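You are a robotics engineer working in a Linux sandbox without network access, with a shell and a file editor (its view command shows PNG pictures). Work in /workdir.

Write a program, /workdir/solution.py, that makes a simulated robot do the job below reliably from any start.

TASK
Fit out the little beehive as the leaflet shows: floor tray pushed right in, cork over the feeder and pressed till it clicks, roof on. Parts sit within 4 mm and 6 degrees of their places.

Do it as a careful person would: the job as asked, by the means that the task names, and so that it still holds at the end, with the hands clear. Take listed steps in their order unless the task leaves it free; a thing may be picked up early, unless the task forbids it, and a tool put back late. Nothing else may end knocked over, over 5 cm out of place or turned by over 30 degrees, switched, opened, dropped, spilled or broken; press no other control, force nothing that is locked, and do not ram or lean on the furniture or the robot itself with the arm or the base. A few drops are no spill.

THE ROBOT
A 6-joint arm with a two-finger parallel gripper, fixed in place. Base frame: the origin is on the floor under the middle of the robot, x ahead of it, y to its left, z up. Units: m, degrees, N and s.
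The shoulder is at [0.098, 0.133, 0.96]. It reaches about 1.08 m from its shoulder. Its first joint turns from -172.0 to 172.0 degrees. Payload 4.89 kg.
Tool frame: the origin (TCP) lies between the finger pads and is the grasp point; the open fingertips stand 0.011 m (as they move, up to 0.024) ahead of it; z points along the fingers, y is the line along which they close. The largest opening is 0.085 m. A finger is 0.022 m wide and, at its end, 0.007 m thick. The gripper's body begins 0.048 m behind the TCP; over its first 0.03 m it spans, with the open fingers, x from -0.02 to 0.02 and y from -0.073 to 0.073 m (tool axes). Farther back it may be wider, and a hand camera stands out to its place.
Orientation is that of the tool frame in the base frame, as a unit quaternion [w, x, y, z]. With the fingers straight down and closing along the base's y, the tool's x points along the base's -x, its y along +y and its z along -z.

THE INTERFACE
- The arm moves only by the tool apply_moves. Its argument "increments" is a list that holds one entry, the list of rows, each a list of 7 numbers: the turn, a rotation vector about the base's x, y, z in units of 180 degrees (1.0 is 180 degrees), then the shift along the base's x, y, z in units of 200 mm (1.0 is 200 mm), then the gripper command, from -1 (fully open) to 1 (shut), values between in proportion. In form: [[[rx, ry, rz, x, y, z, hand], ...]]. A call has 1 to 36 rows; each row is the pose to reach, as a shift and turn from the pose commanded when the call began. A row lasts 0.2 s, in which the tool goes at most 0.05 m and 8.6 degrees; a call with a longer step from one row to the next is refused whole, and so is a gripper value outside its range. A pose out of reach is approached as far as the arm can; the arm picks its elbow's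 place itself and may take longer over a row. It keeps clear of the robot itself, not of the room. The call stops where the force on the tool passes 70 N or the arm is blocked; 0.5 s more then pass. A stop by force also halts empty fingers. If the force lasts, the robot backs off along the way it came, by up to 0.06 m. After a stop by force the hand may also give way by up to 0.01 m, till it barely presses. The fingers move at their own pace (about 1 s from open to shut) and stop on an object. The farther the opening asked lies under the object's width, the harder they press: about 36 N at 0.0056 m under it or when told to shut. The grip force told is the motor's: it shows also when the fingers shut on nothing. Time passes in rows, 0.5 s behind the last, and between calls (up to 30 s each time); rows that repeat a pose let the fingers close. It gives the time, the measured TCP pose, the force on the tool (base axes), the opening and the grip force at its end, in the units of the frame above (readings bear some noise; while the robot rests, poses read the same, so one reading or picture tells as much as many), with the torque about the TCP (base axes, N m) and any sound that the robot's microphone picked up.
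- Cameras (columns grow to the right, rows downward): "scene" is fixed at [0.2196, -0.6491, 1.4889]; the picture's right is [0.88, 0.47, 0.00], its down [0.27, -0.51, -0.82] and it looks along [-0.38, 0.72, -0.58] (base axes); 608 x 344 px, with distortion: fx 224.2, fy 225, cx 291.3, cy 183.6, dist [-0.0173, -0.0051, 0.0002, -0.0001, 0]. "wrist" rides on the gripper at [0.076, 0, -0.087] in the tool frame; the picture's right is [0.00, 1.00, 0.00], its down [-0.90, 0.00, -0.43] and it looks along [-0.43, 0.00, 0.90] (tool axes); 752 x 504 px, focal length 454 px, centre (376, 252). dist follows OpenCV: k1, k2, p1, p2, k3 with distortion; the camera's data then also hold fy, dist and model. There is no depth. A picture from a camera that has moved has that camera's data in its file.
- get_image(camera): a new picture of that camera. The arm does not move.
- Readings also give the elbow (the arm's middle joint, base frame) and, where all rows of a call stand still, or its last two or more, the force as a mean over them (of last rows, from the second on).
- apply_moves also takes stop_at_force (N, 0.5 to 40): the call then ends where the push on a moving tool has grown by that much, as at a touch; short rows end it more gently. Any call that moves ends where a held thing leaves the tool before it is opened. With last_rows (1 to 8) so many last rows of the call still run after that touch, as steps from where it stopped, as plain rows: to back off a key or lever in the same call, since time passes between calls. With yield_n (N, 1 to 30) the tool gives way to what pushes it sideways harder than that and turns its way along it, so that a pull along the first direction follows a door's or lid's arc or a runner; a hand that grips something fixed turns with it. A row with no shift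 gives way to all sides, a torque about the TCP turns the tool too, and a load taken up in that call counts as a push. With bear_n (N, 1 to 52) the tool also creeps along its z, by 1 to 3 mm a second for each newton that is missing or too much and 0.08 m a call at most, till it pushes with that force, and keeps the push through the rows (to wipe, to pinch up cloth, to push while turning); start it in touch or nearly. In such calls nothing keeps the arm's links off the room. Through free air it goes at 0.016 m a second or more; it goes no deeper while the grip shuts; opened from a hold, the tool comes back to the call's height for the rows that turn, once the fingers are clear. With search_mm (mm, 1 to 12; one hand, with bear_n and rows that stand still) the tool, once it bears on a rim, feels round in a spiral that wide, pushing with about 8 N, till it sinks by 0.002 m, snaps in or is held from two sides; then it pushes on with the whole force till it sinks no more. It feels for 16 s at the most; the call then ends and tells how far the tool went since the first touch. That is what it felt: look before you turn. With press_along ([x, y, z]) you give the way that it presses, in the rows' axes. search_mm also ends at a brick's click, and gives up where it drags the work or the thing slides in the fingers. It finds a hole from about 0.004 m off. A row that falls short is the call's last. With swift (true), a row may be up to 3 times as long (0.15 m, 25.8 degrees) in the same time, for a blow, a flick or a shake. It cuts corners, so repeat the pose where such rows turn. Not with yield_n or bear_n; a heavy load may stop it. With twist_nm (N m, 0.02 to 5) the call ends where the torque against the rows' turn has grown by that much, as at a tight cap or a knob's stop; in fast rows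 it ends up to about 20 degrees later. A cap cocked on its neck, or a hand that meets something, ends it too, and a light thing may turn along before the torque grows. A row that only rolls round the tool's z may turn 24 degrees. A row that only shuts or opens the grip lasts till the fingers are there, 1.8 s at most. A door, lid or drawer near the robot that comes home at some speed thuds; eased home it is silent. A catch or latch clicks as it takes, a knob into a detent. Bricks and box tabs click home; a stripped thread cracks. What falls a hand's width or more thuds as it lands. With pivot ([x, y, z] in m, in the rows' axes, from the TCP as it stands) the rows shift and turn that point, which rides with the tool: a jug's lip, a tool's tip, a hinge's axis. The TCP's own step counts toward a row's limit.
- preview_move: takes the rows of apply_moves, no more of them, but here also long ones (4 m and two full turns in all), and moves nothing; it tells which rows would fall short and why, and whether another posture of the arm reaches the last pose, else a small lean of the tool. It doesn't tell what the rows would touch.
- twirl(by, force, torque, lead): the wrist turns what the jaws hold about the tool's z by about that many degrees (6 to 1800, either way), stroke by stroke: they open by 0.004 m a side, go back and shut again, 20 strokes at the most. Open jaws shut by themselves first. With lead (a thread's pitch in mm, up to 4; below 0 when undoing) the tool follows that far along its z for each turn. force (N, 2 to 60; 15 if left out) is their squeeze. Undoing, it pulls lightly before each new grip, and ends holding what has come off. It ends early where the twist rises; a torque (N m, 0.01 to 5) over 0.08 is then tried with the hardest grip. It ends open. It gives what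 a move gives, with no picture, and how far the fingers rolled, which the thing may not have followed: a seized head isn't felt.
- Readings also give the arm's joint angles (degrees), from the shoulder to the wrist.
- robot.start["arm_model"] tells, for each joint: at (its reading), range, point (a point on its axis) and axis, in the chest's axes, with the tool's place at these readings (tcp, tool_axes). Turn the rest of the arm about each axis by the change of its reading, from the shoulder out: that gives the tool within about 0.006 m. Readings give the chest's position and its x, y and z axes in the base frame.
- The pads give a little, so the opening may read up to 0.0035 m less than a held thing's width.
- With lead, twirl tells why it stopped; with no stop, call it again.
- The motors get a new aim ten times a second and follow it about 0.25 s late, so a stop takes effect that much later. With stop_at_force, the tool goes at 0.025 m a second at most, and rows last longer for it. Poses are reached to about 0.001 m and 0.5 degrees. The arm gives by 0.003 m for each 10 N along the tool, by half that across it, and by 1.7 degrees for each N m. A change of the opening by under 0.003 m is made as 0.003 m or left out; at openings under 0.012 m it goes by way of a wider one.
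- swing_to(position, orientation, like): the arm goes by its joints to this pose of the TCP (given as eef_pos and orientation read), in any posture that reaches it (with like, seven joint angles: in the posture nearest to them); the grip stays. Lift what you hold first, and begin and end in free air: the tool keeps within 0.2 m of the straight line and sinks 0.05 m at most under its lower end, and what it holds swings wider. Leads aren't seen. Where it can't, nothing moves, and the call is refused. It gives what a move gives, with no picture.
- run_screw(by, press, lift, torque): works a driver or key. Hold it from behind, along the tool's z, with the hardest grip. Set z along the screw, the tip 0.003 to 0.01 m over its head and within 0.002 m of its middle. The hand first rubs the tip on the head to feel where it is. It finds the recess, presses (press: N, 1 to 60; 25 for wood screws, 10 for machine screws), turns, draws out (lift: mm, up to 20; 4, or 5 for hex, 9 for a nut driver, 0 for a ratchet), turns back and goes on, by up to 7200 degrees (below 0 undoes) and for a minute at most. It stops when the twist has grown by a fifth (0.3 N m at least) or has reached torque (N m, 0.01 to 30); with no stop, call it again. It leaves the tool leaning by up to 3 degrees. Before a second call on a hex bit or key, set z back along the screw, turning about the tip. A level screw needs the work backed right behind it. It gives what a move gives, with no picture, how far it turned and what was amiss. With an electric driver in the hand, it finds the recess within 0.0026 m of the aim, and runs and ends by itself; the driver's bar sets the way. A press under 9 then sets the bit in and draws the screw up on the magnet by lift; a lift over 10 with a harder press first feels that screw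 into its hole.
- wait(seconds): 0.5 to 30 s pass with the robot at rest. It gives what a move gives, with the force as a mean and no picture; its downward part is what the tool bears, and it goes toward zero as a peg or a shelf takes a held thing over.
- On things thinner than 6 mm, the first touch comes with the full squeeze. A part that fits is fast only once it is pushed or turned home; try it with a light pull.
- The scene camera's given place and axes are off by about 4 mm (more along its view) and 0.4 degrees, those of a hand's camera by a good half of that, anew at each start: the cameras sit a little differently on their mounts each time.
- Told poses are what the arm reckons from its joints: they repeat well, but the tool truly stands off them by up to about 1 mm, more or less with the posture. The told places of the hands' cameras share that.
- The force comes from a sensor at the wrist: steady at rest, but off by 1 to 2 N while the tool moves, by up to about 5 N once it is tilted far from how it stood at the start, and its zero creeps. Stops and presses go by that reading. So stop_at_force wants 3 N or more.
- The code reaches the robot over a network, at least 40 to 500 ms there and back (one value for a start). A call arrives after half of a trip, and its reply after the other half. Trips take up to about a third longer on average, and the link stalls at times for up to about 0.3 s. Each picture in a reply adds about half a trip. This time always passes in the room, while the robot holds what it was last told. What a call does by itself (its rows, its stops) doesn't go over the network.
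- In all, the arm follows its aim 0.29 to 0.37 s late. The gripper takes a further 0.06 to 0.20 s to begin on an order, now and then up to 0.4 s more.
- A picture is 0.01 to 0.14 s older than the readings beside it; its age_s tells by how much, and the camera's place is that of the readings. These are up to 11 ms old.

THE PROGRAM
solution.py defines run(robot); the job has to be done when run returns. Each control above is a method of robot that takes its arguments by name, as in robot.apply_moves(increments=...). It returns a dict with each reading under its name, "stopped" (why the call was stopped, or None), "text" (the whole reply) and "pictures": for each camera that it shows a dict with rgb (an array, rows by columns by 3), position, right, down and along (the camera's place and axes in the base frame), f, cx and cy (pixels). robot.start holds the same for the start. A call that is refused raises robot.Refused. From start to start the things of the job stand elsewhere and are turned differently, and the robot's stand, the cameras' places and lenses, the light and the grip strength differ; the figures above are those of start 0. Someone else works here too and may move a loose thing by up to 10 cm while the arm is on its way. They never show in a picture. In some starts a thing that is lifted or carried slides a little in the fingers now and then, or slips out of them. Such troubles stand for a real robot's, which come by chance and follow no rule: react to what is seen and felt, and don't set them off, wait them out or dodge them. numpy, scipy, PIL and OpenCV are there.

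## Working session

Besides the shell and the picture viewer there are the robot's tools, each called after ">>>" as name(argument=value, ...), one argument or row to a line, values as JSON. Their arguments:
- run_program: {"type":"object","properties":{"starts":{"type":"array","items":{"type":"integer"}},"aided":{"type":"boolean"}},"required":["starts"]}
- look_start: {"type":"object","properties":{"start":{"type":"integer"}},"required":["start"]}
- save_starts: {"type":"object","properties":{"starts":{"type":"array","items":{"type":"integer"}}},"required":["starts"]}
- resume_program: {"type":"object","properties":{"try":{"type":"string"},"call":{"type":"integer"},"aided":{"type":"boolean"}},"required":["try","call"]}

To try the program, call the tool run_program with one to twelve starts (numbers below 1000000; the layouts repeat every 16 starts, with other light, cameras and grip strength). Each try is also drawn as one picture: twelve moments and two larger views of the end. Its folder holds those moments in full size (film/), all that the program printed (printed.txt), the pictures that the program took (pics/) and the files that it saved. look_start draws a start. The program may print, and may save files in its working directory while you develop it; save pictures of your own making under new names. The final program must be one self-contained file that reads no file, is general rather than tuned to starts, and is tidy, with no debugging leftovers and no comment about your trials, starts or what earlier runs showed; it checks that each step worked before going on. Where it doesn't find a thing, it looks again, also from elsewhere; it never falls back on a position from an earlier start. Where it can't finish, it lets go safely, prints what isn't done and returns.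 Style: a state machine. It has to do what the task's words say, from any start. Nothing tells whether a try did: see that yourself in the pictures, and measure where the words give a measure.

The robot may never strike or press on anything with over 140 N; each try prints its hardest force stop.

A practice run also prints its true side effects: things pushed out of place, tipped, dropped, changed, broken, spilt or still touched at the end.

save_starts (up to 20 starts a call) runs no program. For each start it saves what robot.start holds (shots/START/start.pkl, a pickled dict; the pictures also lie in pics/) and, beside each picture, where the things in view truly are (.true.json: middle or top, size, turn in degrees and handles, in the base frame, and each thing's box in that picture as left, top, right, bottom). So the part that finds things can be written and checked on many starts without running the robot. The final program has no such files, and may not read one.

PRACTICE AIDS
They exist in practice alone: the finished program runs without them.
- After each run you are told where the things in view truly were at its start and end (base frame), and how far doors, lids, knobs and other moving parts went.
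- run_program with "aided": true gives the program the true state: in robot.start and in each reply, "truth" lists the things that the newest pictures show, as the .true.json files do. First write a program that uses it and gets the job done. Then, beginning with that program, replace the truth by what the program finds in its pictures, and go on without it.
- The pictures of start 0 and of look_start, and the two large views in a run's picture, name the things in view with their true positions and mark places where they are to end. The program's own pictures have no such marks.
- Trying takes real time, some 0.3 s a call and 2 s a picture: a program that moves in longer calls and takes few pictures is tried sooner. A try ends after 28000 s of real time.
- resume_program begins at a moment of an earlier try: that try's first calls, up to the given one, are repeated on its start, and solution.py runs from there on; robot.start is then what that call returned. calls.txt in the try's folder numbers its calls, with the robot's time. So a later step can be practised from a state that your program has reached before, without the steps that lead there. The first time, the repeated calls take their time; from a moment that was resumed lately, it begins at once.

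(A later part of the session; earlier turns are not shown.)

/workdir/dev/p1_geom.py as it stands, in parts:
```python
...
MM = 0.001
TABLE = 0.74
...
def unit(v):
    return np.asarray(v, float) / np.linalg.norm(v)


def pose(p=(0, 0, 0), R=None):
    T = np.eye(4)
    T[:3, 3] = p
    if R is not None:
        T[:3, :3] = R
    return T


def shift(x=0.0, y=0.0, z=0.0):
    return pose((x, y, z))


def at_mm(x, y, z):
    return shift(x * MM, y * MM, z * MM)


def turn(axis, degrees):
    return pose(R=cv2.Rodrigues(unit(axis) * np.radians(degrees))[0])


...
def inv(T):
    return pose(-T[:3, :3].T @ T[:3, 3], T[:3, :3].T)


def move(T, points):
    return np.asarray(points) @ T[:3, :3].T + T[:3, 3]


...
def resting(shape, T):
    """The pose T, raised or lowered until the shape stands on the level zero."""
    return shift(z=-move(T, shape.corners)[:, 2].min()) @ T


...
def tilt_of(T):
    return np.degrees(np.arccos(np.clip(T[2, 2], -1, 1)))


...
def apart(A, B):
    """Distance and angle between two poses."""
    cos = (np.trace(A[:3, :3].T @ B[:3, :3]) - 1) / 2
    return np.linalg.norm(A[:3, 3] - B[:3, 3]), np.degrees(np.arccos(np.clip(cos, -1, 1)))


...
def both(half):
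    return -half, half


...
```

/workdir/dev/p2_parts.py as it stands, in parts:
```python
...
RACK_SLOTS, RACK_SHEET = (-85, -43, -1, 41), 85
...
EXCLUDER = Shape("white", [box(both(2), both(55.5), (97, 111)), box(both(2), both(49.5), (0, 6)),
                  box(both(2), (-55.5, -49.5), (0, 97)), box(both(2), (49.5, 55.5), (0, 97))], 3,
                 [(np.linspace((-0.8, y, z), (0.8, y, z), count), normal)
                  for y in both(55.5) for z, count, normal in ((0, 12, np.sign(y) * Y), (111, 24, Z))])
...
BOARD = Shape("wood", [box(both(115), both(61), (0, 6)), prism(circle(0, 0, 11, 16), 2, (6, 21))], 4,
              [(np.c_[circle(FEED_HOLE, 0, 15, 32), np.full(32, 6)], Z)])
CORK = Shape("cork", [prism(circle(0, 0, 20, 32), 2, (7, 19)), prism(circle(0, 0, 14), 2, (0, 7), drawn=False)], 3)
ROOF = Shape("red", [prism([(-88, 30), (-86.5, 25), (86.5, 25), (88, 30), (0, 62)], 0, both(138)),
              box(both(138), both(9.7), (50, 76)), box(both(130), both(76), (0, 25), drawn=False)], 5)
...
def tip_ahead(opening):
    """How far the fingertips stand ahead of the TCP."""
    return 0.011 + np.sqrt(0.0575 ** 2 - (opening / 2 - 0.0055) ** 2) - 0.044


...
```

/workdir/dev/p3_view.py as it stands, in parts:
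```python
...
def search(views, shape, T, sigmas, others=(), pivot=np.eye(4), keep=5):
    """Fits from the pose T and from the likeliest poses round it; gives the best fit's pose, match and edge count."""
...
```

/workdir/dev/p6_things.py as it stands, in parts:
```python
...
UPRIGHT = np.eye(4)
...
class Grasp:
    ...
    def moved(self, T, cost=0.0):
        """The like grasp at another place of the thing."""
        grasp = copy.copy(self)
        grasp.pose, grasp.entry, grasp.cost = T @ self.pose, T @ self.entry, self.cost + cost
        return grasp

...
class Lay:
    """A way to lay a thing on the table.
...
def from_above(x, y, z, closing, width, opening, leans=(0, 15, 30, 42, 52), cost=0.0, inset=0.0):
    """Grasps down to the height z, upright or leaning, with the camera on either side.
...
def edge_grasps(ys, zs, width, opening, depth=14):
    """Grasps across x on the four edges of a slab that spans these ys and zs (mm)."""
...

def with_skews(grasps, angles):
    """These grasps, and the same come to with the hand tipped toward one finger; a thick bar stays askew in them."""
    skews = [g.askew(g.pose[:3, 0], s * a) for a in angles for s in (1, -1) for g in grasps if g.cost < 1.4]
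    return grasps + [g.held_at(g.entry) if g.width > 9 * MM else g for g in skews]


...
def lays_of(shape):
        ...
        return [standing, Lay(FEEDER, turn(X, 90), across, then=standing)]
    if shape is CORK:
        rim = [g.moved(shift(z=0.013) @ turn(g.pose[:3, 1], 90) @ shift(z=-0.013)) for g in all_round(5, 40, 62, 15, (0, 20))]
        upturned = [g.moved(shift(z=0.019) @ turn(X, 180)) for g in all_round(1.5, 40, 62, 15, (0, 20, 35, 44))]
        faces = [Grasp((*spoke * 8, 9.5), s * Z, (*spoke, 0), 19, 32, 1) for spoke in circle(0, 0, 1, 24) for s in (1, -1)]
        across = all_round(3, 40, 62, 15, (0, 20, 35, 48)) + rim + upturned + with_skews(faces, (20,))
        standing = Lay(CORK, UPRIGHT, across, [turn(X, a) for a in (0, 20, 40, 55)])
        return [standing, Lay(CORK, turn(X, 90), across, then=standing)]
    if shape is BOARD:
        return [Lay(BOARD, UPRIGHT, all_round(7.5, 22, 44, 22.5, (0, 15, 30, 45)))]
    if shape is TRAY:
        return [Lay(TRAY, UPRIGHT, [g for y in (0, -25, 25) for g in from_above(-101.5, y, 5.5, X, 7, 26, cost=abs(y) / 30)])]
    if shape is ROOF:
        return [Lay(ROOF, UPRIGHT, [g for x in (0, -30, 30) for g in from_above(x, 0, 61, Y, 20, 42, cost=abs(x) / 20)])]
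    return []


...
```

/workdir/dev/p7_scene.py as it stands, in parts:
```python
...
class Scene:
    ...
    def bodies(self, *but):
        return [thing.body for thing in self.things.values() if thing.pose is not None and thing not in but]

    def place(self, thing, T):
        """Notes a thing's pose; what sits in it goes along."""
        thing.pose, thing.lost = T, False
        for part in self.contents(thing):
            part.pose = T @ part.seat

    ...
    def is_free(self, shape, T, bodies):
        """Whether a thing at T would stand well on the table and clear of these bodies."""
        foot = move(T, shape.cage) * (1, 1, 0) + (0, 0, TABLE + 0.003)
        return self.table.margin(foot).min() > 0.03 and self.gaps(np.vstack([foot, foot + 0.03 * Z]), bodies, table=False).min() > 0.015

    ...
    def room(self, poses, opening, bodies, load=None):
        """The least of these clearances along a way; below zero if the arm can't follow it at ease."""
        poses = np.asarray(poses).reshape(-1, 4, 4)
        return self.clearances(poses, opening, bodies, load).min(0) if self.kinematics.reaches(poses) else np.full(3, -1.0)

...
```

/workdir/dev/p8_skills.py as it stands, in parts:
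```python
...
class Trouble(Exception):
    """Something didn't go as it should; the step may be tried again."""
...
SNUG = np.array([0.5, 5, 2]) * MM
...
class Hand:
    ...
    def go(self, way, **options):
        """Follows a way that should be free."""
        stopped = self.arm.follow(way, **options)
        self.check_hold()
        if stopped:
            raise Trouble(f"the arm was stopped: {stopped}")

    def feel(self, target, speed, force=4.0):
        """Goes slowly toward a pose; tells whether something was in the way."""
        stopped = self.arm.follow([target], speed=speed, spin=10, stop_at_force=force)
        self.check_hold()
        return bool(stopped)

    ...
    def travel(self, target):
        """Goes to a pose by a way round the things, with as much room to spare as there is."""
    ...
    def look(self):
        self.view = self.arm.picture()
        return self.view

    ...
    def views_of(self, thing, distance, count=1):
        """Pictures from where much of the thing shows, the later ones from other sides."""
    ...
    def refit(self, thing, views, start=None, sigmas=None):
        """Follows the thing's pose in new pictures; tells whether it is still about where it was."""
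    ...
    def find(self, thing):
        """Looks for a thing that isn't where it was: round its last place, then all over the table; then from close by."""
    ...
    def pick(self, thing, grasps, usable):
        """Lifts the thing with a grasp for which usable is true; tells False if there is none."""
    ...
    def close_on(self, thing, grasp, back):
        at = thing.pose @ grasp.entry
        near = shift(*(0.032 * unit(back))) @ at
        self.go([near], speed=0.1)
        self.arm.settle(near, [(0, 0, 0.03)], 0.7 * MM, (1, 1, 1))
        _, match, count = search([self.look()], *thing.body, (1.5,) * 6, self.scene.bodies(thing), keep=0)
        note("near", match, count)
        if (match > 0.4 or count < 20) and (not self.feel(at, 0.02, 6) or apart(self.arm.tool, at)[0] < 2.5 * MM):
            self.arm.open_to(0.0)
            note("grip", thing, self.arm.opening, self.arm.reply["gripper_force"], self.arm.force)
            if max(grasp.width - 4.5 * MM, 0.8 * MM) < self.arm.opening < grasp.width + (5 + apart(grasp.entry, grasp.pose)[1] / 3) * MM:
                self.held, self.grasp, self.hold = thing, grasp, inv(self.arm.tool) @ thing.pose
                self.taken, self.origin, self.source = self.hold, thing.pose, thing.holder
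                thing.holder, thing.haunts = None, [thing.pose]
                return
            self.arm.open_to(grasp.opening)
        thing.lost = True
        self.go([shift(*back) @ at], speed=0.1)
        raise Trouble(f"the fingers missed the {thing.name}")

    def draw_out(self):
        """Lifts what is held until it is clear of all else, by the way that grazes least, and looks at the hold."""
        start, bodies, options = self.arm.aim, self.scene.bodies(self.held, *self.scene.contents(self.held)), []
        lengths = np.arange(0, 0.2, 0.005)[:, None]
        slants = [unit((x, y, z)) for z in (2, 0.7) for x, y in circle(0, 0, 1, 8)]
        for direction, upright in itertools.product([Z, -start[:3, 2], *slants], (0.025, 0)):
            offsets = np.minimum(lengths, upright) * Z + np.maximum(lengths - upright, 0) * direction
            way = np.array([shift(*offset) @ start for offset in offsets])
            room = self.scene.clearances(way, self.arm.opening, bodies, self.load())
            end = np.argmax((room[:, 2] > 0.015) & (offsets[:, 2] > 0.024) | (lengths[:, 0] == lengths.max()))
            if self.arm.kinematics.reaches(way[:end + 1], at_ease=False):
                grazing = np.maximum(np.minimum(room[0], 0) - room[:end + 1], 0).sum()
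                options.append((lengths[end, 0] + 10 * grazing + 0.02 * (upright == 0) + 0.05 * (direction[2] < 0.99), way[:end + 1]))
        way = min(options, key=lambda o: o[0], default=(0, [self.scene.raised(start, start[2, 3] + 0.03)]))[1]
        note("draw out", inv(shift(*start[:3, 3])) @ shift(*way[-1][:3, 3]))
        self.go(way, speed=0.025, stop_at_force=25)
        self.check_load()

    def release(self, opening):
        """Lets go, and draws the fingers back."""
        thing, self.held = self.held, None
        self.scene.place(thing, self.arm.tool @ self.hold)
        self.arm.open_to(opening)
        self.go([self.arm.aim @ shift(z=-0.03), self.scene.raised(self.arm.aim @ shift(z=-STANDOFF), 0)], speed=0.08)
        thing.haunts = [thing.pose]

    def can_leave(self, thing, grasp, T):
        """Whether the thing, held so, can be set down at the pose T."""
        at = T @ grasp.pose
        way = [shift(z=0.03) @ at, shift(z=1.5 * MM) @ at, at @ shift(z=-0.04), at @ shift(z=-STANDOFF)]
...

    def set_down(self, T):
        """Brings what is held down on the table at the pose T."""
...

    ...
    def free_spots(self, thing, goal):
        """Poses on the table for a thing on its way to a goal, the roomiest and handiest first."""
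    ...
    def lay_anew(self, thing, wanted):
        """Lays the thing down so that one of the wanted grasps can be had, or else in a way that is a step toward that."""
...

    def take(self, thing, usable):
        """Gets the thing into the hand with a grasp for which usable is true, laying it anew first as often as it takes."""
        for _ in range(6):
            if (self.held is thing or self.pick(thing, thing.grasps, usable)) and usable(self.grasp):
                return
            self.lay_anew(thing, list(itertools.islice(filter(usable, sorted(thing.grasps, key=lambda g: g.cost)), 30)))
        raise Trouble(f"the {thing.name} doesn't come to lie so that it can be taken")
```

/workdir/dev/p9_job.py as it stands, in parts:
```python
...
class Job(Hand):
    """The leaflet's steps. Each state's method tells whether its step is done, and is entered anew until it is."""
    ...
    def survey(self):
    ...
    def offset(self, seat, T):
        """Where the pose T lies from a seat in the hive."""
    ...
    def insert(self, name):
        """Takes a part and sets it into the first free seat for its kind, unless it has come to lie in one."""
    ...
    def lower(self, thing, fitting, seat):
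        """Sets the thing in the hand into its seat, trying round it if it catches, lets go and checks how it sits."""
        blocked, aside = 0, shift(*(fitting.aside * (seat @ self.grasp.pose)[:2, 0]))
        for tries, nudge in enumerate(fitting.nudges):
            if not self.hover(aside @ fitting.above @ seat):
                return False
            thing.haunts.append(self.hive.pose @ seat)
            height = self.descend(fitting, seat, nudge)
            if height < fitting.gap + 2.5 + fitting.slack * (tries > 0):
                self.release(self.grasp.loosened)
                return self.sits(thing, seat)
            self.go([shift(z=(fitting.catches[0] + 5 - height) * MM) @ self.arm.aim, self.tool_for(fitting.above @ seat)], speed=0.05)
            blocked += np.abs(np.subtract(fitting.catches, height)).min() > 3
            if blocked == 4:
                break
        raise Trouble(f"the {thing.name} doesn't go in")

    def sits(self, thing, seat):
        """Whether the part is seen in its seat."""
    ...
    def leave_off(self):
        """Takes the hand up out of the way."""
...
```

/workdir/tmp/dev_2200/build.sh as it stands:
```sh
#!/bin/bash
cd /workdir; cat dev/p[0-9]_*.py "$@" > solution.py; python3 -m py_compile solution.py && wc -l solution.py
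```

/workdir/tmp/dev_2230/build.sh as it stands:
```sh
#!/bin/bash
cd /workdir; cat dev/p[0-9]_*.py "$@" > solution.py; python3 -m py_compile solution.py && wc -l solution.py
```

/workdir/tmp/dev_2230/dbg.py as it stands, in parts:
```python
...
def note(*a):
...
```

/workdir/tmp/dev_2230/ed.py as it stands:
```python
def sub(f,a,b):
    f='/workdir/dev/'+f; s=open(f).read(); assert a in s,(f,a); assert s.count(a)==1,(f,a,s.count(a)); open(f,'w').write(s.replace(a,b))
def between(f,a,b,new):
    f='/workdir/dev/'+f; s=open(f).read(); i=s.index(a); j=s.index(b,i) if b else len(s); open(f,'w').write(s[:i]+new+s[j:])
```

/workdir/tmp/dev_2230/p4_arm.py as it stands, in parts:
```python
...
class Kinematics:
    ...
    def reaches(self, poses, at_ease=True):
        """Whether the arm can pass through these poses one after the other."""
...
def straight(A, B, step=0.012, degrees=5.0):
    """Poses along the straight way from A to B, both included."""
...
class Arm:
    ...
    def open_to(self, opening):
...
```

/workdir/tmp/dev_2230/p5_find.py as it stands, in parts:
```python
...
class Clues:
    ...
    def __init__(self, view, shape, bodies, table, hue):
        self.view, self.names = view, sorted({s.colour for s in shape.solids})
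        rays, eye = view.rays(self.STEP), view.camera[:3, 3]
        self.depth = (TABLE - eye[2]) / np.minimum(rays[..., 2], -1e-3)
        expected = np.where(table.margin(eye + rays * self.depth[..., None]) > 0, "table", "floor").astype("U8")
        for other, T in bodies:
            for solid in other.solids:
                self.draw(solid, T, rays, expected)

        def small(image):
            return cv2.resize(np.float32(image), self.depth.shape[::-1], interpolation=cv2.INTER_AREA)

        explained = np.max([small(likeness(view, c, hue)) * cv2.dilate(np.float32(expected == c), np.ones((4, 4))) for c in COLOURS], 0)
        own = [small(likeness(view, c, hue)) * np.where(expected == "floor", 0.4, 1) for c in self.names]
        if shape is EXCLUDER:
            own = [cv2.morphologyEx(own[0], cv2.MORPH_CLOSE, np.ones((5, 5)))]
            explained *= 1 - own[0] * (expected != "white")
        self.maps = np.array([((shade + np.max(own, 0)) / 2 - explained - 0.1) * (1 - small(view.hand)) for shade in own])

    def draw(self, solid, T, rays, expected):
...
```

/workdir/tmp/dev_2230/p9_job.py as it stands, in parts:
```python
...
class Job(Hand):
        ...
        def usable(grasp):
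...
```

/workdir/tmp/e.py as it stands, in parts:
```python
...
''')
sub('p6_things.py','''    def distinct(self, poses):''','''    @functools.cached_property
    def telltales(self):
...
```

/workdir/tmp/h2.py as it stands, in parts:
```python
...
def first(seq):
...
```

```bash
cd /workdir && cat dev/p7_scene.py dev/p4_arm.py
```

```text
# ---------------------------------------------------------------- the table and what stands on it

class TableMap:
    """The table's outline and the heights of whatever stands on it besides the things of the job."""

    CELL, CORNER, SIZE = 0.01, np.array([-0.3, -0.8]), (180, 220)
    LEVELS = (0.03, 0.06, 0.1, 0.16, 0.3)

    def __init__(self, views, hue, bodies):
        cells = np.stack(np.meshgrid(*map(np.arange, self.SIZE), indexing="ij"), -1) * self.CELL + self.CORNER
        clear = np.zeros((1 + len(self.LEVELS), *self.SIZE), bool)
        other, shown = np.zeros((2, *self.SIZE), bool)
        for view in views:
            green = cv2.medianBlur(np.uint8(likeness(view, "table", hue) > 0.4), 5) > 0
            hidden = covered(view, bodies)
            for i, level in enumerate((0,) + self.LEVELS):
                row, col, seen = view.pixels(np.insert(cells, 2, TABLE + level, axis=2))
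                clear[i] |= seen & green[row, col]
                if i == 0:
                    other |= seen & ~hidden[row, col]
                    shown |= seen
        bare = cv2.morphologyEx(np.uint8(clear[0]), cv2.MORPH_OPEN, np.ones((5, 5), np.uint8))
        top, taken = np.zeros((2, *self.SIZE), np.uint8)
        cv2.fillConvexPoly(top, cv2.convexHull(cv2.findNonZero(bare)), 1)
        for shape, T in bodies:
            cv2.fillConvexPoly(taken, cv2.convexHull(np.int32(self.cell(move(T, shape.corners)))[::-1].T.copy()), 1)
        self.inside = cv2.distanceTransform(top, cv2.DIST_L2, 5) * self.CELL
        strange = (self.inside > 0.025) & ~clear[0] & (other | ~shown) & ~cv2.dilate(taken, np.ones((3, 3), np.uint8)).astype(bool)
        strange = cv2.morphologyEx(np.uint8(strange), cv2.MORPH_OPEN, np.ones((3, 3), np.uint8)) > 0
        self.away = [cv2.distanceTransform(np.uint8(~strange | c), cv2.DIST_L2, 5) * self.CELL - self.CELL
                     for c in np.logical_or.accumulate(clear[:-1])]

    def cell(self, points):
        index = np.clip(np.round((points[..., :2] - self.CORNER) / self.CELL), 0, np.array(self.SIZE) - 1).astype(int)
        return index[..., 0], index[..., 1]

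    def depth(self, points):
        """How far the points are from the unknown things."""
        at = self.cell(points)
        return np.min([np.maximum(away[at], points[..., 2] - TABLE - level) for away, level in zip(self.away, self.LEVELS)], 0)

    def margin(self, points):
        """How far the points lie within the table's edge."""
        return self.inside[self.cell(points)]


Find = collections.namedtuple("Find", "merit pose match count support afloat")


class Scene:
    """Where the things are, and how much room they leave."""

    def __init__(self, kinematics):
        self.kinematics, self.things = kinematics, kit()
        self.hue = self.table = None
        racked = [(f"frame {i + 1}", x) for i, x in enumerate(RACK_SLOTS)] + [("excluder", RACK_SHEET)]
        for name, x in racked:
            self.things[name].holder, self.things[name].seat = self.things["rack"], at_mm(x, 0, 8)

    def contents(self, holder):
        return [thing for thing in self.things.values() if thing.holder is holder]

    def bodies(self, *but):
        return [thing.body for thing in self.things.values() if thing.pose is not None and thing not in but]

    def place(self, thing, T):
        """Notes a thing's pose; what sits in it goes along."""
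        thing.pose, thing.lost = T, False
        for part in self.contents(thing):
            part.pose = T @ part.seat

    def cells(self, step, near=None, within=0.0):
        """Places on the table, all over it or near a point."""
        cells = np.array(list(itertools.product(np.arange(-0.2, 1.4, step), np.arange(-0.7, 1.3, step))))
        reach = np.linalg.norm(cells - self.kinematics.shoulder[:2], axis=1)
        keep = (reach > 0.25) & (reach < 1.25)
        return cells[keep if near is None else keep & (np.linalg.norm(cells - near[:2], axis=1) < within)]

    def looks(self, thing):
        """The shape and the blot by which a thing is known; the rack is known by what stands in it."""
        if thing.name != "rack":
            return thing.shape, thing.blot
        parts = [[Solid(move(t.seat, s.corners) / MM, s.drawn) for s in t.shape.solids] for t in self.contents(thing)]
        bars = [solids[0] for t, solids in zip(self.contents(thing), parts) if t.shape is FRAME]
        return Shape("wood", sum(parts, RACK.solids), 7), Blot("wood", bars or outline_of(*RACK.solids), 10)

    def seek(self, thing, views, near=None, within=0.2):
        """The thing's pose as these pictures show it, or None."""
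        (shape, blot), others = self.looks(thing), self.bodies(thing, *self.contents(thing))
        screens = [(s, at) for s, at in others if s.radius > 0.06]
        shades = [(v, np.where(covered(v, screens), np.nan, likeness(v, blot.colour, self.hue))) for v in views]
        cells = self.cells(1.2 * blot.blur, near, within)
        guesses = [g for rest in thing.rests for g in blot.guesses(shades, rest, cells)]
        guesses = sorted(guesses, key=lambda g: -g[0])[:12]
        sigmas = (30, 30, 30, 15, 15, 15) if len(thing.rests) > 1 else (50, 50, 1, 0.5, 0.5, 30)
        best, found = 1.0, None
        for contrast, T in guesses:
            if contrast > 0.55 * guesses[0][0]:
                T = fit(views, shape, T, sigmas, others, (8, 6, 4, 3, 3, 2, 2, 1.5))
                merit = 1.5 * edge_match(views, shape, T, others)[0] + blot.contrast(shades, T[None], 4 * MM)[0]
                if merit > best and not any(s.depth(move(inv(at) @ T, shape.middle[None]))[0] < 0 for s, at in others):
                    best, found = merit, T
        if found is None:
            return None
        middle = shift(*move(found, blot.middle))
        turned = fit(views, shape, middle @ turn(Z, 180) @ inv(middle) @ found, sigmas, others)
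        return turned if own_edges(views, shape, turned, found, others) > own_edges(views, shape, found, turned, others) + 0.1 else found

    def seek_anyhow(self, thing, views, near, guesses):
        """The thing's pose as these pictures show it, however it lies and on whatever; or None."""
        shape, others, random = thing.shape, self.bodies(thing, *self.contents(thing)), np.random.default_rng(len(views))
        clues, size = [Clues(v, shape, others, self.table, self.hue) for v in views], shape.radius
        skin, centre = shape.skin[0], shift(*thing.centre)

        def worth(poses, maps, count):
            gaps = self.gaps(skin[:count // 5] @ poses[:, :3, :3].transpose(0, 2, 1) + poses[:, None, :3, 3], others, strange=False)
            support = sum(c.support(m, shape, poses, count) for c, m in zip(clues, maps)) / min(len(views), 4)
            return support - 2 * np.clip(-gaps / 0.01 - 0.3, 0, 1).mean(1) - np.clip(gaps.min(1) / 0.2 - 0.05, 0, 1)

        def fitted(T, keep):
            T = fit(views, shape, T, (6, 6, 6, 8, 8, 8), others, (10, 8, 6, 4, 3, 3, 2, 2, 1.5), centre)
            T, match, count = search(views, shape, T, (3, 3, 3, 3, 3, 3), others, centre, keep)
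            afloat = self.gaps(move(T, np.vstack([skin, shape.points])), others, strange=False).min()
            support = worth(T[None], maps, 800)[0]
            return Find(match * count / (count + 40) + support / 2 - np.clip(afloat / 0.03 - 0.08, 0, 0.2), T, match, count, support, afloat)

        def proof(find, most):
            match, count = edge_match(views, shape, find.pose, others, thing.telltales)
            return ((find.match - 0.1) * find.count / most + (match - 0.2) * count / (count + 30) / 2 + find.support / 3
                    - np.clip(-find.afloat / 0.03 - 0.12, 0, 0.3) - np.clip(find.afloat / 0.03 - 0.08, 0, 0.2))

        cells = self.cells(size / 4, near, 0.25)
        cells = cells[self.table.margin(cells) > 0]
        spots = np.vstack([np.insert(cells, 2, TABLE + h, axis=1) for h in np.arange(0.01, 0.26, size / 4)])
        votes = sum(np.sqrt(np.maximum(c.read(c.blurred(size / 4).max(0)[None] + 0.2, spots, 0), 0)) for c in clues)
        starts, maps = [], [c.blurred(size / 10) for c in clues]
        for _ in range(8):
            spot = spots[votes.argmax()]
            votes[np.linalg.norm(spots - spot, axis=1) < 0.7 * size] = 0
            poses = shift(*spot) @ jitters(random, 2500, size / 3, None) @ inv(centre)
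            starts += list(poses[np.argsort(-worth(poses, maps, 100))[:10]])
        poses = np.array(starts)
        for keep, scale in zip(np.geomspace(80, 12, 14), np.geomspace(0.3, 0.025, 14)):
            tries = poses[:, None] @ centre @ jitters(random, 60, size * scale / 2, scale) @ inv(centre)
            maps = [c.blurred(size * scale / 3) for c in clues]
            scores = worth(tries.reshape(-1, 4, 4), maps, 250).reshape(len(poses), -1)
            poses = np.array(thing.distinct(tries[np.arange(len(poses)), scores.argmax(1)][np.argsort(-scores.max(1))])[:int(keep)])
        found = sorted((fitted(T, 0) for T in (*poses, *guesses) if T is not None), key=lambda f: -f.merit)
        found += [fitted(T, 4) for T in thing.distinct(f.pose @ flip for f in found[:2] for flip in thing.flips)]
        best = max(found, key=lambda f: f.merit)
        note("anyhow", thing, *best)
        if best.merit < 0.5:
            return None
        rivals = [f for f in found if f.merit > 0.6 * best.merit and apart(f.pose @ centre, best.pose @ centre)[0] < size / 3]
        note("proof", *max(rivals, key=lambda f: proof(f, max(r.count for r in rivals) + 1)))
        return max(rivals, key=lambda f: proof(f, max(r.count for r in rivals) + 1)).pose

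    def gaps(self, points, bodies, table=True, radii=0.0, strange=True):
        """How far the points, or spheres round them, are from these bodies, the unknown things and the table."""
        flat, radii = points.reshape(-1, 3), np.broadcast_to(radii, points.shape[:-1]).ravel()
        gap = np.minimum(flat[:, 2] - TABLE + (not table), self.table.depth(flat) if strange else 1.0)
        for shape, T in bodies:
            near = np.flatnonzero(np.sum((flat - move(T, shape.middle)) ** 2, 1) < (shape.radius + np.minimum(gap, 0.2)) ** 2)
            local = move(inv(T), flat[near])
            depth = np.maximum(shape.low - local, local - shape.high).max(1)
            close = np.flatnonzero(depth < np.minimum(gap[near], radii[near] + 0.03))
            for part in np.array_split(close, 1 + len(close) // 3000):
                depth[part] = shape.depth(local[part])
            gap[near] = np.minimum(gap[near], depth)
        return (gap - radii).reshape(points.shape[:-1])

    def fallen(self, thing, T):
        """Where a thing comes to stand if it sinks straight down from the pose T."""
        falls = np.arange(0, 0.5, 0.004)
        gaps = self.gaps(move(T, thing.shape.cage) - falls[:, None, None] * Z, self.bodies(thing)).min(1)
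        return shift(z=-falls[np.argmax(gaps < 0.001)]) @ T

    def free_cells(self, step, bodies, radius):
        """Points of the table within easy reach that have so much room round them, and their room."""
        cells = self.cells(step, self.kinematics.shoulder, 0.85)
        points = np.c_[cells, np.full(len(cells), TABLE + 0.003)]
        room = np.minimum(self.gaps(points, bodies, table=False), self.table.margin(points) - 0.02)
        return points[room > radius], room[room > radius]

    def is_free(self, shape, T, bodies):
        """Whether a thing at T would stand well on the table and clear of these bodies."""
        foot = move(T, shape.cage) * (1, 1, 0) + (0, 0, TABLE + 0.003)
        return self.table.margin(foot).min() > 0.03 and self.gaps(np.vstack([foot, foot + 0.03 * Z]), bodies, table=False).min() > 0.015

    def clearances(self, poses, opening, bodies, load=None):
        """For each tool pose, the room of the fingers, the rest of the arm, and a load (points in the tool frame)."""
        hand, arm = hand_spheres(opening), self.kinematics.spheres(np.nan_to_num(self.kinematics.joints(poses)))
        carried = np.zeros((0, 3)) if load is None else load
        points = np.vstack([hand[:, :3], carried]) @ poses[:, :3, :3].transpose(0, 2, 1) + poses[:, None, :3, 3]
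        radii = np.r_[arm[0, :, 3], hand[:, 3], np.zeros(len(carried))]
        gap = self.gaps(np.concatenate([arm[..., :3], points], 1), bodies, radii=radii)
        parts = np.split(gap, np.cumsum([arm.shape[1], FINGER_SPHERES, len(hand) - FINGER_SPHERES]), axis=1)
        links, fingers, palm, rest = (part.min(1, initial=1.0) for part in parts)
        return np.stack([fingers, np.minimum(palm, links), rest], 1)

    def room(self, poses, opening, bodies, load=None):
        """The least of these clearances along a way; below zero if the arm can't follow it at ease."""
        poses = np.asarray(poses).reshape(-1, 4, 4)
        return self.clearances(poses, opening, bodies, load).min(0) if self.kinematics.reaches(poses) else np.full(3, -1.0)

    def drawn_in(self, poses, at_ease):
        """The poses, each drawn toward the robot as far as it takes to be within reach; as they are if that doesn't help."""
        drawn, out = np.array(poses), np.arange(len(poses))
        inward = (self.kinematics.shoulder - drawn[:, :3, 3]) * (1, 1, 0)
        inward /= np.linalg.norm(inward, axis=1, keepdims=True)
        for _ in range(30):
            out = out[np.isnan(self.kinematics.joints(drawn[out], at_ease)[:, 0])]
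            drawn[out, :3, 3] += 0.01 * inward[out]
        drawn[out] = np.array(poses)[out]
        return drawn

    def raised(self, T, level):
        """The pose raised to a level, as straight as the arm's reach allows."""
        return self.drawn_in(self.drawn_in([shift(z=max(level - T[2, 3], 0)) @ T], True), False)[0]

    def tracks(self, start, end, count):
        """Ways from start to end, without regard to their height: the arm's own arc, and ones that bend away from it."""
        ends, random = self.kinematics.joints([start, end]), np.random.default_rng(0)
        s = np.linspace(0, 1, 10 + int(max(np.abs(ends[1] - ends[0]) * (0.5, 0.45, 0.3, 0.2, 0.2, 0.12))))[:, None]
        even, tracks = ends[0] + s * (ends[1] - ends[0]), []
        for wide in np.linspace(0, 0.25, count):
            early = random.uniform(0, 0.6) * (wide > 0)
            turning = ends[0] + np.clip((s - early) / (0.4 if wide else 1), 0, 1) * (ends[1] - ends[0])
            track = self.kinematics.links(np.c_[even[:, 0], turning[:, 1:]])[-1]
            track[:, :3, 3] = self.kinematics.links(even)[-1][:, :3, 3]
            track[:, :2, 3] += 3 * s * (1 - s) * np.c_[1 - s, s] @ random.normal(size=(2, 2)) * wide
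            tracks.append(track)
        return np.array(tracks)

    def route(self, start, end, opening, bodies, load, margin, count):
        """A way of tool poses that keeps a margin from all things, or None; a load stays low and over the table."""
        if np.isnan(self.kinematics.joints([start, end])).any():
            return None
        ends = np.array([start, end])
        there = np.minimum(self.clearances(ends, opening, bodies, load), margin) - MM

        def free(poses, share):
            away = np.linalg.norm((poses[:, None] - ends)[..., :3, :] * (0.05, 0.05, 0.05, 1), axis=(2, 3))
            wanted = np.minimum((there + 0.3 * share * away[..., None]).min(1), share * margin)
            return (self.clearances(poses, opening, bodies, load) >= wanted).all(1)

        tracks = self.tracks(start, end, count)
        run = np.cumsum(np.linalg.norm(np.diff(tracks, axis=1, prepend=tracks[:, :1])[..., :2, :] * (0.05, 0.05, 0.05, 1), axis=(2, 3)), 1)
        poses = tracks.reshape(-1, 4, 4)
        poses[:, 2, 3] = min(ends[:, 2, 3])
        blocked = np.flatnonzero(~free(poses, 1))
        poses[blocked, 2, 3] += 0.32
        for step in (0.16, 0.08, 0.04, 0.02, 0.01)[:5 * bool(len(blocked))]:
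            poses[blocked, 2, 3] -= step * free(shift(z=-step) @ poses[blocked], 1)
        needed = np.c_[np.full(count, start[2, 3]), tracks[..., 2, 3], np.full(count, end[2, 3])]
        needed[:, 1:-1] = np.max([needed[:, 1:-1], np.c_[needed[:, 1], needed[:, 1:-2]], np.c_[needed[:, 2:-1], needed[:, -2]]], 0)
        spans = np.abs(run[..., None] - np.pad(run, ((0, 0), (1, 1)), "edge")[:, None])
        tracks[..., 2, 3] = (needed[:, None] - (0.3 if load is None else 2.5) * spans).max(2)
        tracks = self.drawn_in(tracks.reshape(-1, 4, 4), False).reshape(tracks.shape)
        ways = np.concatenate([np.tile(start, (count, 1, 1, 1)), tracks, np.tile(end, (count, 1, 1, 1))], 1)
        steps = np.linalg.norm(np.diff(ways, axis=1)[..., :3, :] * (0.07, 0.07, 0.07, 1), axis=(2, 3))
        for way in ways[np.argsort(np.sum(steps * (0.5 + self.hazard(ways[:, 1:], load)), 1))]:
            if self.kinematics.reaches(way, at_ease=False):
                way = np.array([T for a, b in zip(way, way[1:]) for T in straight(a, b)[1:]])
                if self.kinematics.reaches(way, at_ease=False) and free(way, 0.5).all():
                    return way
        return None

    def hazard(self, poses, load):
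        """How bad it would be to lose the load at these tool poses: the worse, the higher and the nearer to the table's edge."""
        if load is None:
            return 0.0
        height = np.maximum((poses[..., 2, :3] @ load.T).min(-1) + poses[..., 2, 3] - TABLE, 0)
        margin = self.table.margin((poses @ np.r_[load.mean(0), 1])[..., :3])
        return height / 0.1 + 6 * np.exp(-margin / (0.02 + 0.4 * height))


# ---------------------------------------------------------------- the arm

class Kinematics:
    """The arm's joints for tool poses and back, in the elbow-up posture. Angles are in degrees."""

    UPPER, FORE, SIDE, WRIST, HAND = 0.425, 0.392, 0.134, 0.1, 0.242
    BULK = np.array([(0, 0, -125, 45), (82, 0, -100, 14), (0, -45, -55, 42), (0, 45, -55, 42), (0, 0, 5, 50)]) * MM

    def __init__(self, start):
        model = start["arm_model"]
        self.shoulder = np.array(start["chest position"]) + model["point"][0]
        limits = np.delete(np.array(model["range"], float), 2, axis=0)
        self.low = np.maximum(limits[:, 0], [-124, -64, 2, -64, 14, -180])
        self.high = np.minimum(limits[:, 1], [124, 112, 156, 219, 166, 180])
        self.spare = np.array([4, 4, 11, 4, 4, 4])

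    def joints(self, poses, at_ease=False):
        """Joint angles for a stack of poses; NaN where one is out of reach or, if asked, close to being so."""
        poses = np.asarray(poses).reshape(-1, 4, 4)
        ahead, across = poses[:, :3, 2], poses[:, :3, 0]
        w = poses[:, :3, 3] - self.HAND * ahead - self.shoulder
        with np.errstate(invalid="ignore"):
            base = np.arctan2(w[:, 1], w[:, 0]) - np.arcsin(self.SIDE / np.hypot(w[:, 0], w[:, 1]))
            out = np.stack([np.cos(base), np.sin(base), 0 * base], 1)
            swing = np.arccos(np.clip(np.sum(ahead * np.cross(Z, out), 1), -1, 1))
            pitch = np.pi / 2 - np.arctan2(np.sum(ahead * out, 1), -ahead[:, 2])
            offset = out * np.sin(pitch)[:, None] + Z * np.cos(pitch)[:, None]
            r, h = np.sum(w * out, 1) - self.WRIST * np.sin(pitch), w[:, 2] - self.WRIST * np.cos(pitch)
            elbow = np.arccos((r * r + h * h - self.UPPER ** 2 - self.FORE ** 2) / (2 * self.UPPER * self.FORE))
            lift = np.arctan2(r, h) - np.arctan2(self.FORE * np.sin(elbow), self.UPPER + self.FORE * np.cos(elbow))
            roll = np.arctan2(np.sum(np.cross(-offset, across) * ahead, 1), np.sum(-offset * across, 1))
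            q = np.degrees(np.stack([base, lift, elbow, lift + elbow + np.pi / 2 - pitch, swing, roll], 1))
            q[~(np.minimum(q - self.low, self.high - q) >= self.spare * at_ease).all(1)] = np.nan
            q[self.own_gap(q) < 0.012 + 0.01 * at_ease] = np.nan
        return q

    def own_gap(self, q):
        """How far the hand is from the forearm, the upper arm and the robot's column."""
        knee, fore, first, _, poses = self.links(q)
        centres = self.BULK[:, :3] @ poses[:, :3, :3].transpose(0, 2, 1) + poses[:, None, :3, 3]
        side, shoulder, gaps = first - fore, np.broadcast_to(self.shoulder, knee.shape), []
        for a, b, radius in ((knee, fore, 0.06), (shoulder + side, knee + side, 0.08), (shoulder - Z, shoulder, 0.13)):
            along, offsets = (b - a)[:, None], centres - a[:, None]
            t = np.clip(np.sum(offsets * along, 2) / np.sum(along * along, 2), 0, 1)
            gaps.append(np.linalg.norm(offsets - t[..., None] * along, axis=2) - self.BULK[:, 3] - radius)
        return np.min(gaps, (0, 2))

    def reaches(self, poses, at_ease=True):
        """Whether the arm can pass through these poses one after the other."""
        q = self.joints(poses, at_ease)
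        return not np.isnan(q).any() and (len(q) < 2 or np.abs(np.diff(q, axis=0)).max() < 40)

    def links(self, q):
        """Elbow, end of the forearm, the two wrist points and the tool's poses for a stack of joint angles."""
        base, lift, elbow, bend, swing, roll = np.radians(np.atleast_2d(q)).T
        out = np.stack([np.cos(base), np.sin(base), 0 * base], 1)
        side = np.cross(Z, out)

        def leaning(angle):
            return out * np.sin(angle)[:, None] + Z * np.cos(angle)[:, None]

        pitch = lift + elbow + np.pi / 2 - bend
        knee = self.shoulder + self.UPPER * leaning(lift)
        fore = knee + self.FORE * leaning(lift + elbow)
        first = fore + self.SIDE * side
        second = first + self.WRIST * leaning(pitch)
        ahead = leaning(pitch + np.pi / 2) * np.sin(swing)[:, None] + side * np.cos(swing)[:, None]
        across = -leaning(pitch) * np.cos(roll)[:, None] - np.cross(ahead, leaning(pitch)) * np.sin(roll)[:, None]
        poses = np.tile(np.eye(4), (len(base), 1, 1))
        poses[:, :3] = np.stack([across, np.cross(ahead, across), ahead, second + self.HAND * ahead], 2)
        return knee, fore, first, second, poses

    def spheres(self, q):
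        """Spheres (x, y, z, radius) along the forearm and the wrist, for a stack of joint angles."""
        knee, fore, first, second, _ = self.links(q)
        runs = ((knee, fore, (0.3, 0.45, 0.6, 0.72, 0.84, 0.94)), (fore, first, (-0.1, 0.25, 0.6, 0.95)),
                (first, second, (0.3, 0.65, 1.05)))
        centres = np.stack([a + (b - a) * t for a, b, ts in runs for t in ts], 1)
        return np.concatenate([centres, np.full(centres.shape[:2] + (1,), 0.046)], 2)


def straight(A, B, step=0.012, degrees=5.0):
    """Poses along the straight way from A to B, both included."""
    distance, angle = apart(A, B)
    return [blend(A, B, t) for t in np.linspace(0, 1, 2 + int(max(distance / step, angle / degrees)))]


def pointing(heading, lean=0.0, roll=0.0):
    """A tool pose that points down, leaning toward the heading; without roll, the camera stands behind it."""
    return turn(Z, heading) @ turn(Y, 180 - lean) @ turn(Z, roll)


def viewing(target, distance, heading, pitch):
    """The tool pose from which the camera sees the target along this heading and pitch."""
    camera = shift(*target) @ turn(Z, heading) @ turn(Y, 90 + pitch) @ turn(Z, 90) @ shift(z=-distance)
    u, _, vt = np.linalg.svd(CAMERA[:3, :3])
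    return camera @ inv(pose(CAMERA[:3, 3], u @ vt))


class Arm:
    """Moves the robot. It keeps the latest readings, and the pose last commanded as its aim."""

    def __init__(self, robot):
        self.robot, self.mount = robot, Mount()
        self.kinematics = Kinematics(robot.start)
        self.grip, self.clicked, self.random = -1.0, False, np.random.default_rng(0)
        self.read(robot.start)
        self.aim = self.tool

    def read(self, reply):
        self.reply = reply
        w, *xyz = reply["orientation"]
        self.tool = pose(reply["eef_pos"], Rotation.from_quat([*xyz, w]).as_matrix())
        self.opening = float(np.clip(reply["opening"], 0, WIDEST + MM))
        self.clicked |= any(sound in str(reply.get("heard")) for sound in ("snap", "click"))
        self.force = np.array(reply.get("mean force", reply["force"]), float)
        return reply

    def run(self, poses, **options):
        """Goes through the poses, one a row; tells why it was stopped, or None."""
        for first in range(0, len(poses), 36):
            part = poses[first:first + 36]
            rows = [[*(rotvec(T[:3, :3] @ self.aim[:3, :3].T) / np.pi), *((T[:3, 3] - self.aim[:3, 3]) / 0.2), self.grip]
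                    for T in part]
            stopped = self.read(self.robot.apply_moves(increments=[np.array(rows, float).tolist()], **options))["stopped"]
            if stopped:
                passed = [T for a, b in zip([self.aim] + part, part) for T in straight(a, b, 0.2 * MM, 1)]
                nearest = min(passed, key=lambda T: np.dot(apart(T, self.tool), (1, MM)))
                self.aim = nearest if "row's line" in stopped else self.tool
                return stopped
            if "out of reach" in self.reply["text"]:
                self.aim = self.tool
                return "out of reach"
            self.aim = part[-1]
        return None

    def follow(self, way, speed=0.2, spin=38.0, **options):
        """Goes along a way of poses at about this speed (m/s and degrees/s), easing in and out if it is fast."""
        way, fast = [self.aim] + list(way), speed > 0.05
        costs = [max(d / speed, a / spin) + 1e-9 for d, a in map(apart, way, way[1:])]
        times = np.r_[0, np.cumsum(costs)]
        pace = np.ones(int(np.ceil(times[-1] / 0.2)) + fast)
        pace[[0, -1]] = 0.5 if fast else 1
        poses = []
        for t in np.cumsum(pace) / pace.sum() * times[-1]:
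            i = min(np.searchsorted(times, t, "right") - 1, len(costs) - 1)
            poses.append(blend(way[i], way[i + 1], (t - times[i]) / costs[i]))
        stopped = self.run(poses + poses[-1:] * fast, **options)
        if fast and not stopped:
            self.aim = blend(self.aim, self.tool, 0.4)
        return stopped

    def settle(self, target, points, tolerance, weights=(1, 1, 0.3)):
        """Comes to a pose in free air anew until these points of the tool frame stand within the tolerance.

        The arm leaves out small corrections, but each fresh approach ends a little differently.
        """
        for tries in range(12):
            error = move(self.tool, points) - move(target, points)
            if np.linalg.norm(error * weights, axis=1).max() < tolerance * (1 + 0.07 * tries):
                break
            self.aim = blend(self.aim, self.tool, 1 / (tries + 2))
            signs = self.random.choice((-1, 1), 5)
            aside = pose(target[:3, 3] + np.r_[signs[:2], 1] * 1.3 * MM, (turn(signs[2:], 0.9) @ target)[:3, :3])
            self.run([aside, target, target])
        note("settle", tries, np.abs(error).max(0) * 1000)
        self.aim = target

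    def open_to(self, opening):
        grip, self.grip = self.grip, float(np.clip(1 - 2 * opening / WIDEST, -1, 1))
        if grip != self.grip:
            self.run([self.aim])

    def picture(self):
        return View(self.robot.get_image(camera="wrist")["pictures"]["wrist"], self.tool, self.opening, self.mount)
```

```bash
cd /workdir && python - <<'E'
import sys; sys.path.insert(0,'dev')
from ed import *
between('p9_job.py','    def sits(self, thing, seat):','    def press_cork','''    def sits(self, thing, seat):
        """Whether the part is seen in its seat, at a first look or else in more pictures of the hive."""
        hive, stood, views = self.hive, self.hive.pose, []
        for again in (False, True):
            thing.holder, thing.seat = hive, seat
            self.scene.place(hive, stood)
            if again or thing.shape is ROOF:
                views += self.views_of(hive, 0.3, 2)
            else:
                views += self.views_of(thing, 0.3) if thing.shape is BOARD else [self.look()]
            self.refit(hive, views)
            seen = self.refit(thing, views, sigmas=(1.5, 1.5, 1.5, 0.5, 0.5, 1))
            off = self.offset(seat, thing.pose)
            note("sits", thing, seen, off)
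            level = apart(off, UPRIGHT)[1] < 4.5 or thing is self.cork
            if seen and level and np.abs(off[:2, 3]).max() < 3.5 * MM and -6 * MM < off[2, 3] < 3 * MM:
                thing.seat = inv(hive.pose) @ thing.pose if thing.shape in (BOARD, CORK) else seat
                return True
        thing.holder, thing.lost = None, not seen
        return False

''')
E
cat > dev/e_flat.py <<'E'

def run(robot):
    job=Job(robot); job.survey(); ex=job.things['excluder']; arm=job.arm
    job.pick(ex,ex.grasps,bool); others=job.scene.bodies(ex)
    flat=resting(EXCLUDER,turn(Y,90))
    for S in job.free_spots(ex,job.hive.middle):
        rest=S@shift(*-move(flat,EXCLUDER.middle)[:2])@flat
        T=S@shift(*-move(flat,EXCLUDER.middle)[:2])@resting(EXCLUDER,turn(Y,35))
        if job.scene.is_free(EXCLUDER,rest,others) and job.can_leave(ex,job.grasp,T): break
    job.set_down(T); job.release(0.04); ex.pose=rest; ex.haunts=[rest]; ex.lost=True
    job.find(ex); T=ex.pose; print('at',T[:3,3],T[2,:3])
    up=np.sign(T[2,0]); arm.open_to(0)
    for y,z in ((0,104),(0,55),(0,130),(0,80),(25,30),(0,104)):
        p=move(T,(0,y*MM,z*MM)); p[2]=TABLE
        for s in (1,-1):
            P=pose(p,np.array([np.cross(s*unit(T[:3,2]*(1,1,0)),-Z),s*unit(T[:3,2]*(1,1,0)),-Z]).T)@shift(z=-tip_ahead(0))
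            if arm.kinematics.reaches([P]): break
        if z==104 and 'first' not in locals(): first=1; job.travel(shift(z=0.03)@P); arm.open_to(0)
        job.go([shift(z=0.009)@P],speed=0.04); job.feel(shift(z=-0.004)@P,0.002,3)
        print(y,z,'%.2f'%((arm.tool[2,3]-P[2,3])*1000),arm.force); job.look(); job.go([shift(z=0.012)@P],speed=0.04)
    job.leave_off()
E
dev/build.sh dev/dbg.py dev/e_flat.py
```

```text
2357 solution.py
```

>>> run_program(
  starts=[0],
  aided=true,
)

```text
start 0: the program ran to its end; ended at 237 s after 76 calls; force stops 0; side effects: none; picture: runs/034_start0/film.png
truly, at the start (base frame, m): hive body middle [0.678, 0.342, 0.813], turned -145.0 degrees; floor tray middle [0.457, 0.458, 0.754], turned -175.0 degrees; entrance gate middle [1.038, 0.057, 0.745], turned 47.0 degrees; queen excluder middle [0.81, 0.032, 0.803], turned -45.0 degrees; feeder middle [0.298, 0.607, 0.792], turned 149.0 degrees; comb frame middle [0.689, 0.152, 0.798], turned -45.0 degrees; comb frame middle [0.719, 0.122, 0.798], turned -45.0 degrees; comb frame middle [0.749, 0.093, 0.798], turned -45.0 degrees; comb frame middle [0.779, 0.063, 0.798], turned -45.0 degrees; crown board middle [0.528, 0.697, 0.751], turned 134.0 degrees; hive roof middle [0.908, 0.194, 0.778], turned 137.0 degrees; cork middle [0.852, -0.119, 0.75], turned 36.0 degrees; frame holder middle [0.75, 0.092, 0.754], turned -45.0 degrees; gate holder middle [0.887, -0.003, 0.753], turned 45.0 degrees
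truly, at the end (base frame, m): hive body middle [0.678, 0.342, 0.813], turned -145.0 degrees; floor tray middle [0.457, 0.458, 0.754], turned -175.0 degrees; entrance gate middle [1.038, 0.057, 0.745], turned 47.0 degrees; queen excluder middle [0.649, 0.536, 0.742], turned -150.0 degrees; feeder middle [0.298, 0.607, 0.792], turned 149.0 degrees; comb frame middle [0.69, 0.152, 0.798], turned -45.0 degrees; comb frame middle [0.719, 0.122, 0.798], turned -45.0 degrees; comb frame middle [0.749, 0.092, 0.798], turned -45.0 degrees; comb frame middle [0.779, 0.063, 0.798], turned -45.0 degrees; crown board middle [0.528, 0.697, 0.751], turned 134.0 degrees; hive roof middle [0.908, 0.194, 0.778], turned 137.0 degrees; cork middle [0.852, -0.119, 0.75], turned 36.0 degrees; leaflet middle [0.898, 0.567, 0.873], turned -47.0 degrees
at [0.696 0.565 0.743] [0.999 0.009 0.036]
0 104 3.56 [0.2 0.  0.6]
0 55 3.46 [-0.1 -0.6  0.6]
0 130 -0.34 [-0.3 -0.4  0.4]
0 80 3.36 [ 0.2 -0.2  0.4]
25 30 3.66 [ 0.  -0.2  0.5]
0 104 3.46 [0.1 0.5 0.3]
```

```bash
cd /workdir && for n in gate excluder feeder frame "crown" cork roof; do echo "$n: $(for r in runs/03[013]_*; do grep -c "lowered $n" $r/log.txt; done | sort -n | uniq -c | awk '{printf "%sx%s ",$1,$2}')"; done; for r in runs/03[013]_*; do c=$(grep -c "lowered excluder" $r/log.txt); [ $c -gt 1 ] && echo $r $(grep "lowered excluder" $r/log.txt | sed 's/.*\[//;s/|.*//' | awk '{printf "%s ",$3}'); done
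```

```text
gate: 1x0 22x1 2x2 3x3 
excluder: 1x0 23x1 2x2 1x4 1x5 
feeder: 3x0 25x1 
frame: 3x0 21x4 3x5 1x6 
crown: 3x0 22x1 2x2 1x3 
cork: 3x0 24x1 1x2 
roof: 4x0 22x1 1x2 1x22 
runs/030_start9 109.6 109.3 109.2 109.4
runs/031_start65 113.9 -0.2
runs/033_start93 5.6 -0.1
runs/033_start96 6.6 109.0 108.5 108.3 109.1
```

```bash
cd /workdir && python - <<'E'
import sys; sys.path.insert(0,'dev')
from ed import *
sub('p6_things.py','''def with_skews(grasps, angles):''','''def corner_grasps():
    """Grasps on the excluder's corners, the upper ones first."""
    return [g.moved(at_mm(0, 0, 55.5) @ turn(X, a), abs(a)) for a in (45, -45, 135, -135) for g in from_above(0, 0, 52, X, 4, 20, (0,))]


def with_skews(grasps, angles):''')
sub('p6_things.py','''    if shape is BOARD:
        return [Lay(BOARD''','''    if shape is EXCLUDER:
        rim = with_skews(edge_grasps(both(55.5), (0, 111), 4, 22, 17), (14, 28))
        return [Lay(EXCLUDER, turn(X, a), rim) for a in (0, 90, -90, 180)]
    if shape is BOARD:
        return [Lay(BOARD''')
between('p8_skills.py','''        if (match > 0.4 or count < 20) and (not self.feel''','    def draw_out','''        if (match > 0.4 or count < 20) and (not self.feel(at, 0.02, 6) or apart(self.arm.tool, at)[0] < 2.5 * MM):
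            self.origin, self.source = thing.pose, thing.holder
            if self.shut(thing, grasp):
                return
        thing.lost = True
        self.go([shift(*back) @ at], speed=0.1)
        raise Trouble(f"the fingers missed the {thing.name}")

    def shut(self, thing, grasp):
        """Closes the fingers; tells whether they hold the thing, and opens them again if not."""
        self.arm.open_to(0.0)
        note("grip", thing, self.arm.opening, self.arm.reply["gripper_force"], self.arm.force)
        if max(grasp.width - 4.5 * MM, 0.8 * MM) < self.arm.opening < grasp.width + (5 + apart(grasp.entry, grasp.pose)[1] / 3) * MM:
            self.held, self.grasp = thing, grasp
            self.hold = self.taken = inv(self.arm.tool) @ thing.pose
            thing.holder, thing.haunts = None, [thing.pose]
            return True
        self.arm.open_to(grasp.opening)
        return False

''')
between('p8_skills.py','    def take(self, thing, usable):','','''    def standing(self, sheet, grasp):
        """Where the excluder, held so, can stand on one of its edges, and the grasp nearest to its top to be had there; or None."""
        others, spots = self.scene.bodies(sheet), self.free_spots(sheet, self.scene.things["hive"].middle)
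        goals = sorted((g for g in sheet.grasps + corner_grasps() if g.entry is g.pose and g.pose[0, 1] * grasp.pose[0, 1] > 0),
                       key=lambda g: g.cost)
        for goal, lay in itertools.product(goals[:1] + goals[-4:], sheet.lays):
            way = lay.rest @ np.array([shift(z=0.03) @ grasp.pose] + straight(grasp.pose, goal.pose))
            for spot in spots if way[:, 2, 2].max() < -0.4 else []:
                if (self.scene.is_free(sheet.shape, spot @ lay.rest, others)
                        and (self.scene.room(spot @ way, goal.opening, others) > SNUG + 6 * MM).all()):
                    return spot @ lay.rest, goal
        return None

    def grip_anew(self, sheet):
        """Stands the excluder on the table, where it levels itself between the loosened fingers, and moves them toward its top."""
        if self.held is None and not self.pick(sheet, sheet.lays[0].grasps, functools.partial(self.standing, sheet)):
            raise Trouble(f"the {sheet.name} can't be taken")
        T, goal = self.standing(sheet, self.grasp) or (None, None)
        if T is None:
            raise Trouble(f"the {sheet.name} can't be stood up as it is held")
        note("lay", sheet, T, goal.pose)
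        self.travel(shift(z=0.025) @ T @ inv(self.hold))
        self.feel(shift(z=-0.02) @ T @ inv(self.hold), 0.008, 10)
        self.held, sheet.pose, sheet.lost = None, T, True
        self.arm.open_to(0.013)
        self.go([T @ goal.pose], speed=0.02, spin=15)
        if not self.shut(sheet, goal):
            raise Trouble(f"the {sheet.name} has fallen over")
        self.scene.place(sheet, search([self.look()], EXCLUDER, T, (0.5, 6, 0.2, 0.03, 0.5, 0.5))[0] if tilt_of(T) < 1 else T)
        self.hold = self.taken = inv(self.arm.tool) @ sheet.pose
        self.source = self.scene.things["rack"]
        self.origin = self.source.pose @ at_mm(RACK_SHEET, 0, 8)
        self.draw_out()

    def take(self, thing, usable):
        """Gets the thing into the hand with a grasp for which usable is true, laying it anew first as often as it takes.

        The excluder shows only edge on, too little to go by once it has shifted in the fingers.
        """
        for _ in range(6):
            holding = self.held is thing or self.pick(thing, thing.grasps, usable)
            if holding and usable(self.grasp) and (thing.shape is not EXCLUDER or self.grasp in thing.grasps):
                return
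            if thing.shape is EXCLUDER:
                self.grip_anew(thing)
            else:
                self.lay_anew(thing, list(itertools.islice(filter(usable, sorted(thing.grasps, key=lambda g: g.cost)), 30)))
        raise Trouble(f"the {thing.name} doesn't come to lie so that it can be taken")
''')
sub('p9_job.py','''            if blocked == 4:
                break''','''            if blocked == 2 and thing.shape is EXCLUDER:
                self.grip_anew(thing)
                return False
            if blocked == 4:
                break''')
E
grep -n "def moved" -A5 dev/p6_things.py; cat runs/033_start96/calls.txt | sed -n '140,150p' | cut -c1-150
```

```text
30:    def moved(self, T, cost=0.0):
31-        """The like grasp at another place of the thing."""
32-        grasp = copy.copy(self)
33-        grasp.pose, grasp.entry, grasp.cost = T @ self.pose, T @ self.entry, self.cost + cost
34-        return grasp
35-
140 392.5 s apply_moves
141 394.2 s apply_moves
142 402.4 s apply_moves
143 404.9 s apply_moves
144 408.5 s apply_moves
145 410.9 s apply_moves
146 411.3 s get_image
147 414.7 s apply_moves
148 415.1 s get_image
149 417.8 s apply_moves
150 421.6 s apply_moves
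```

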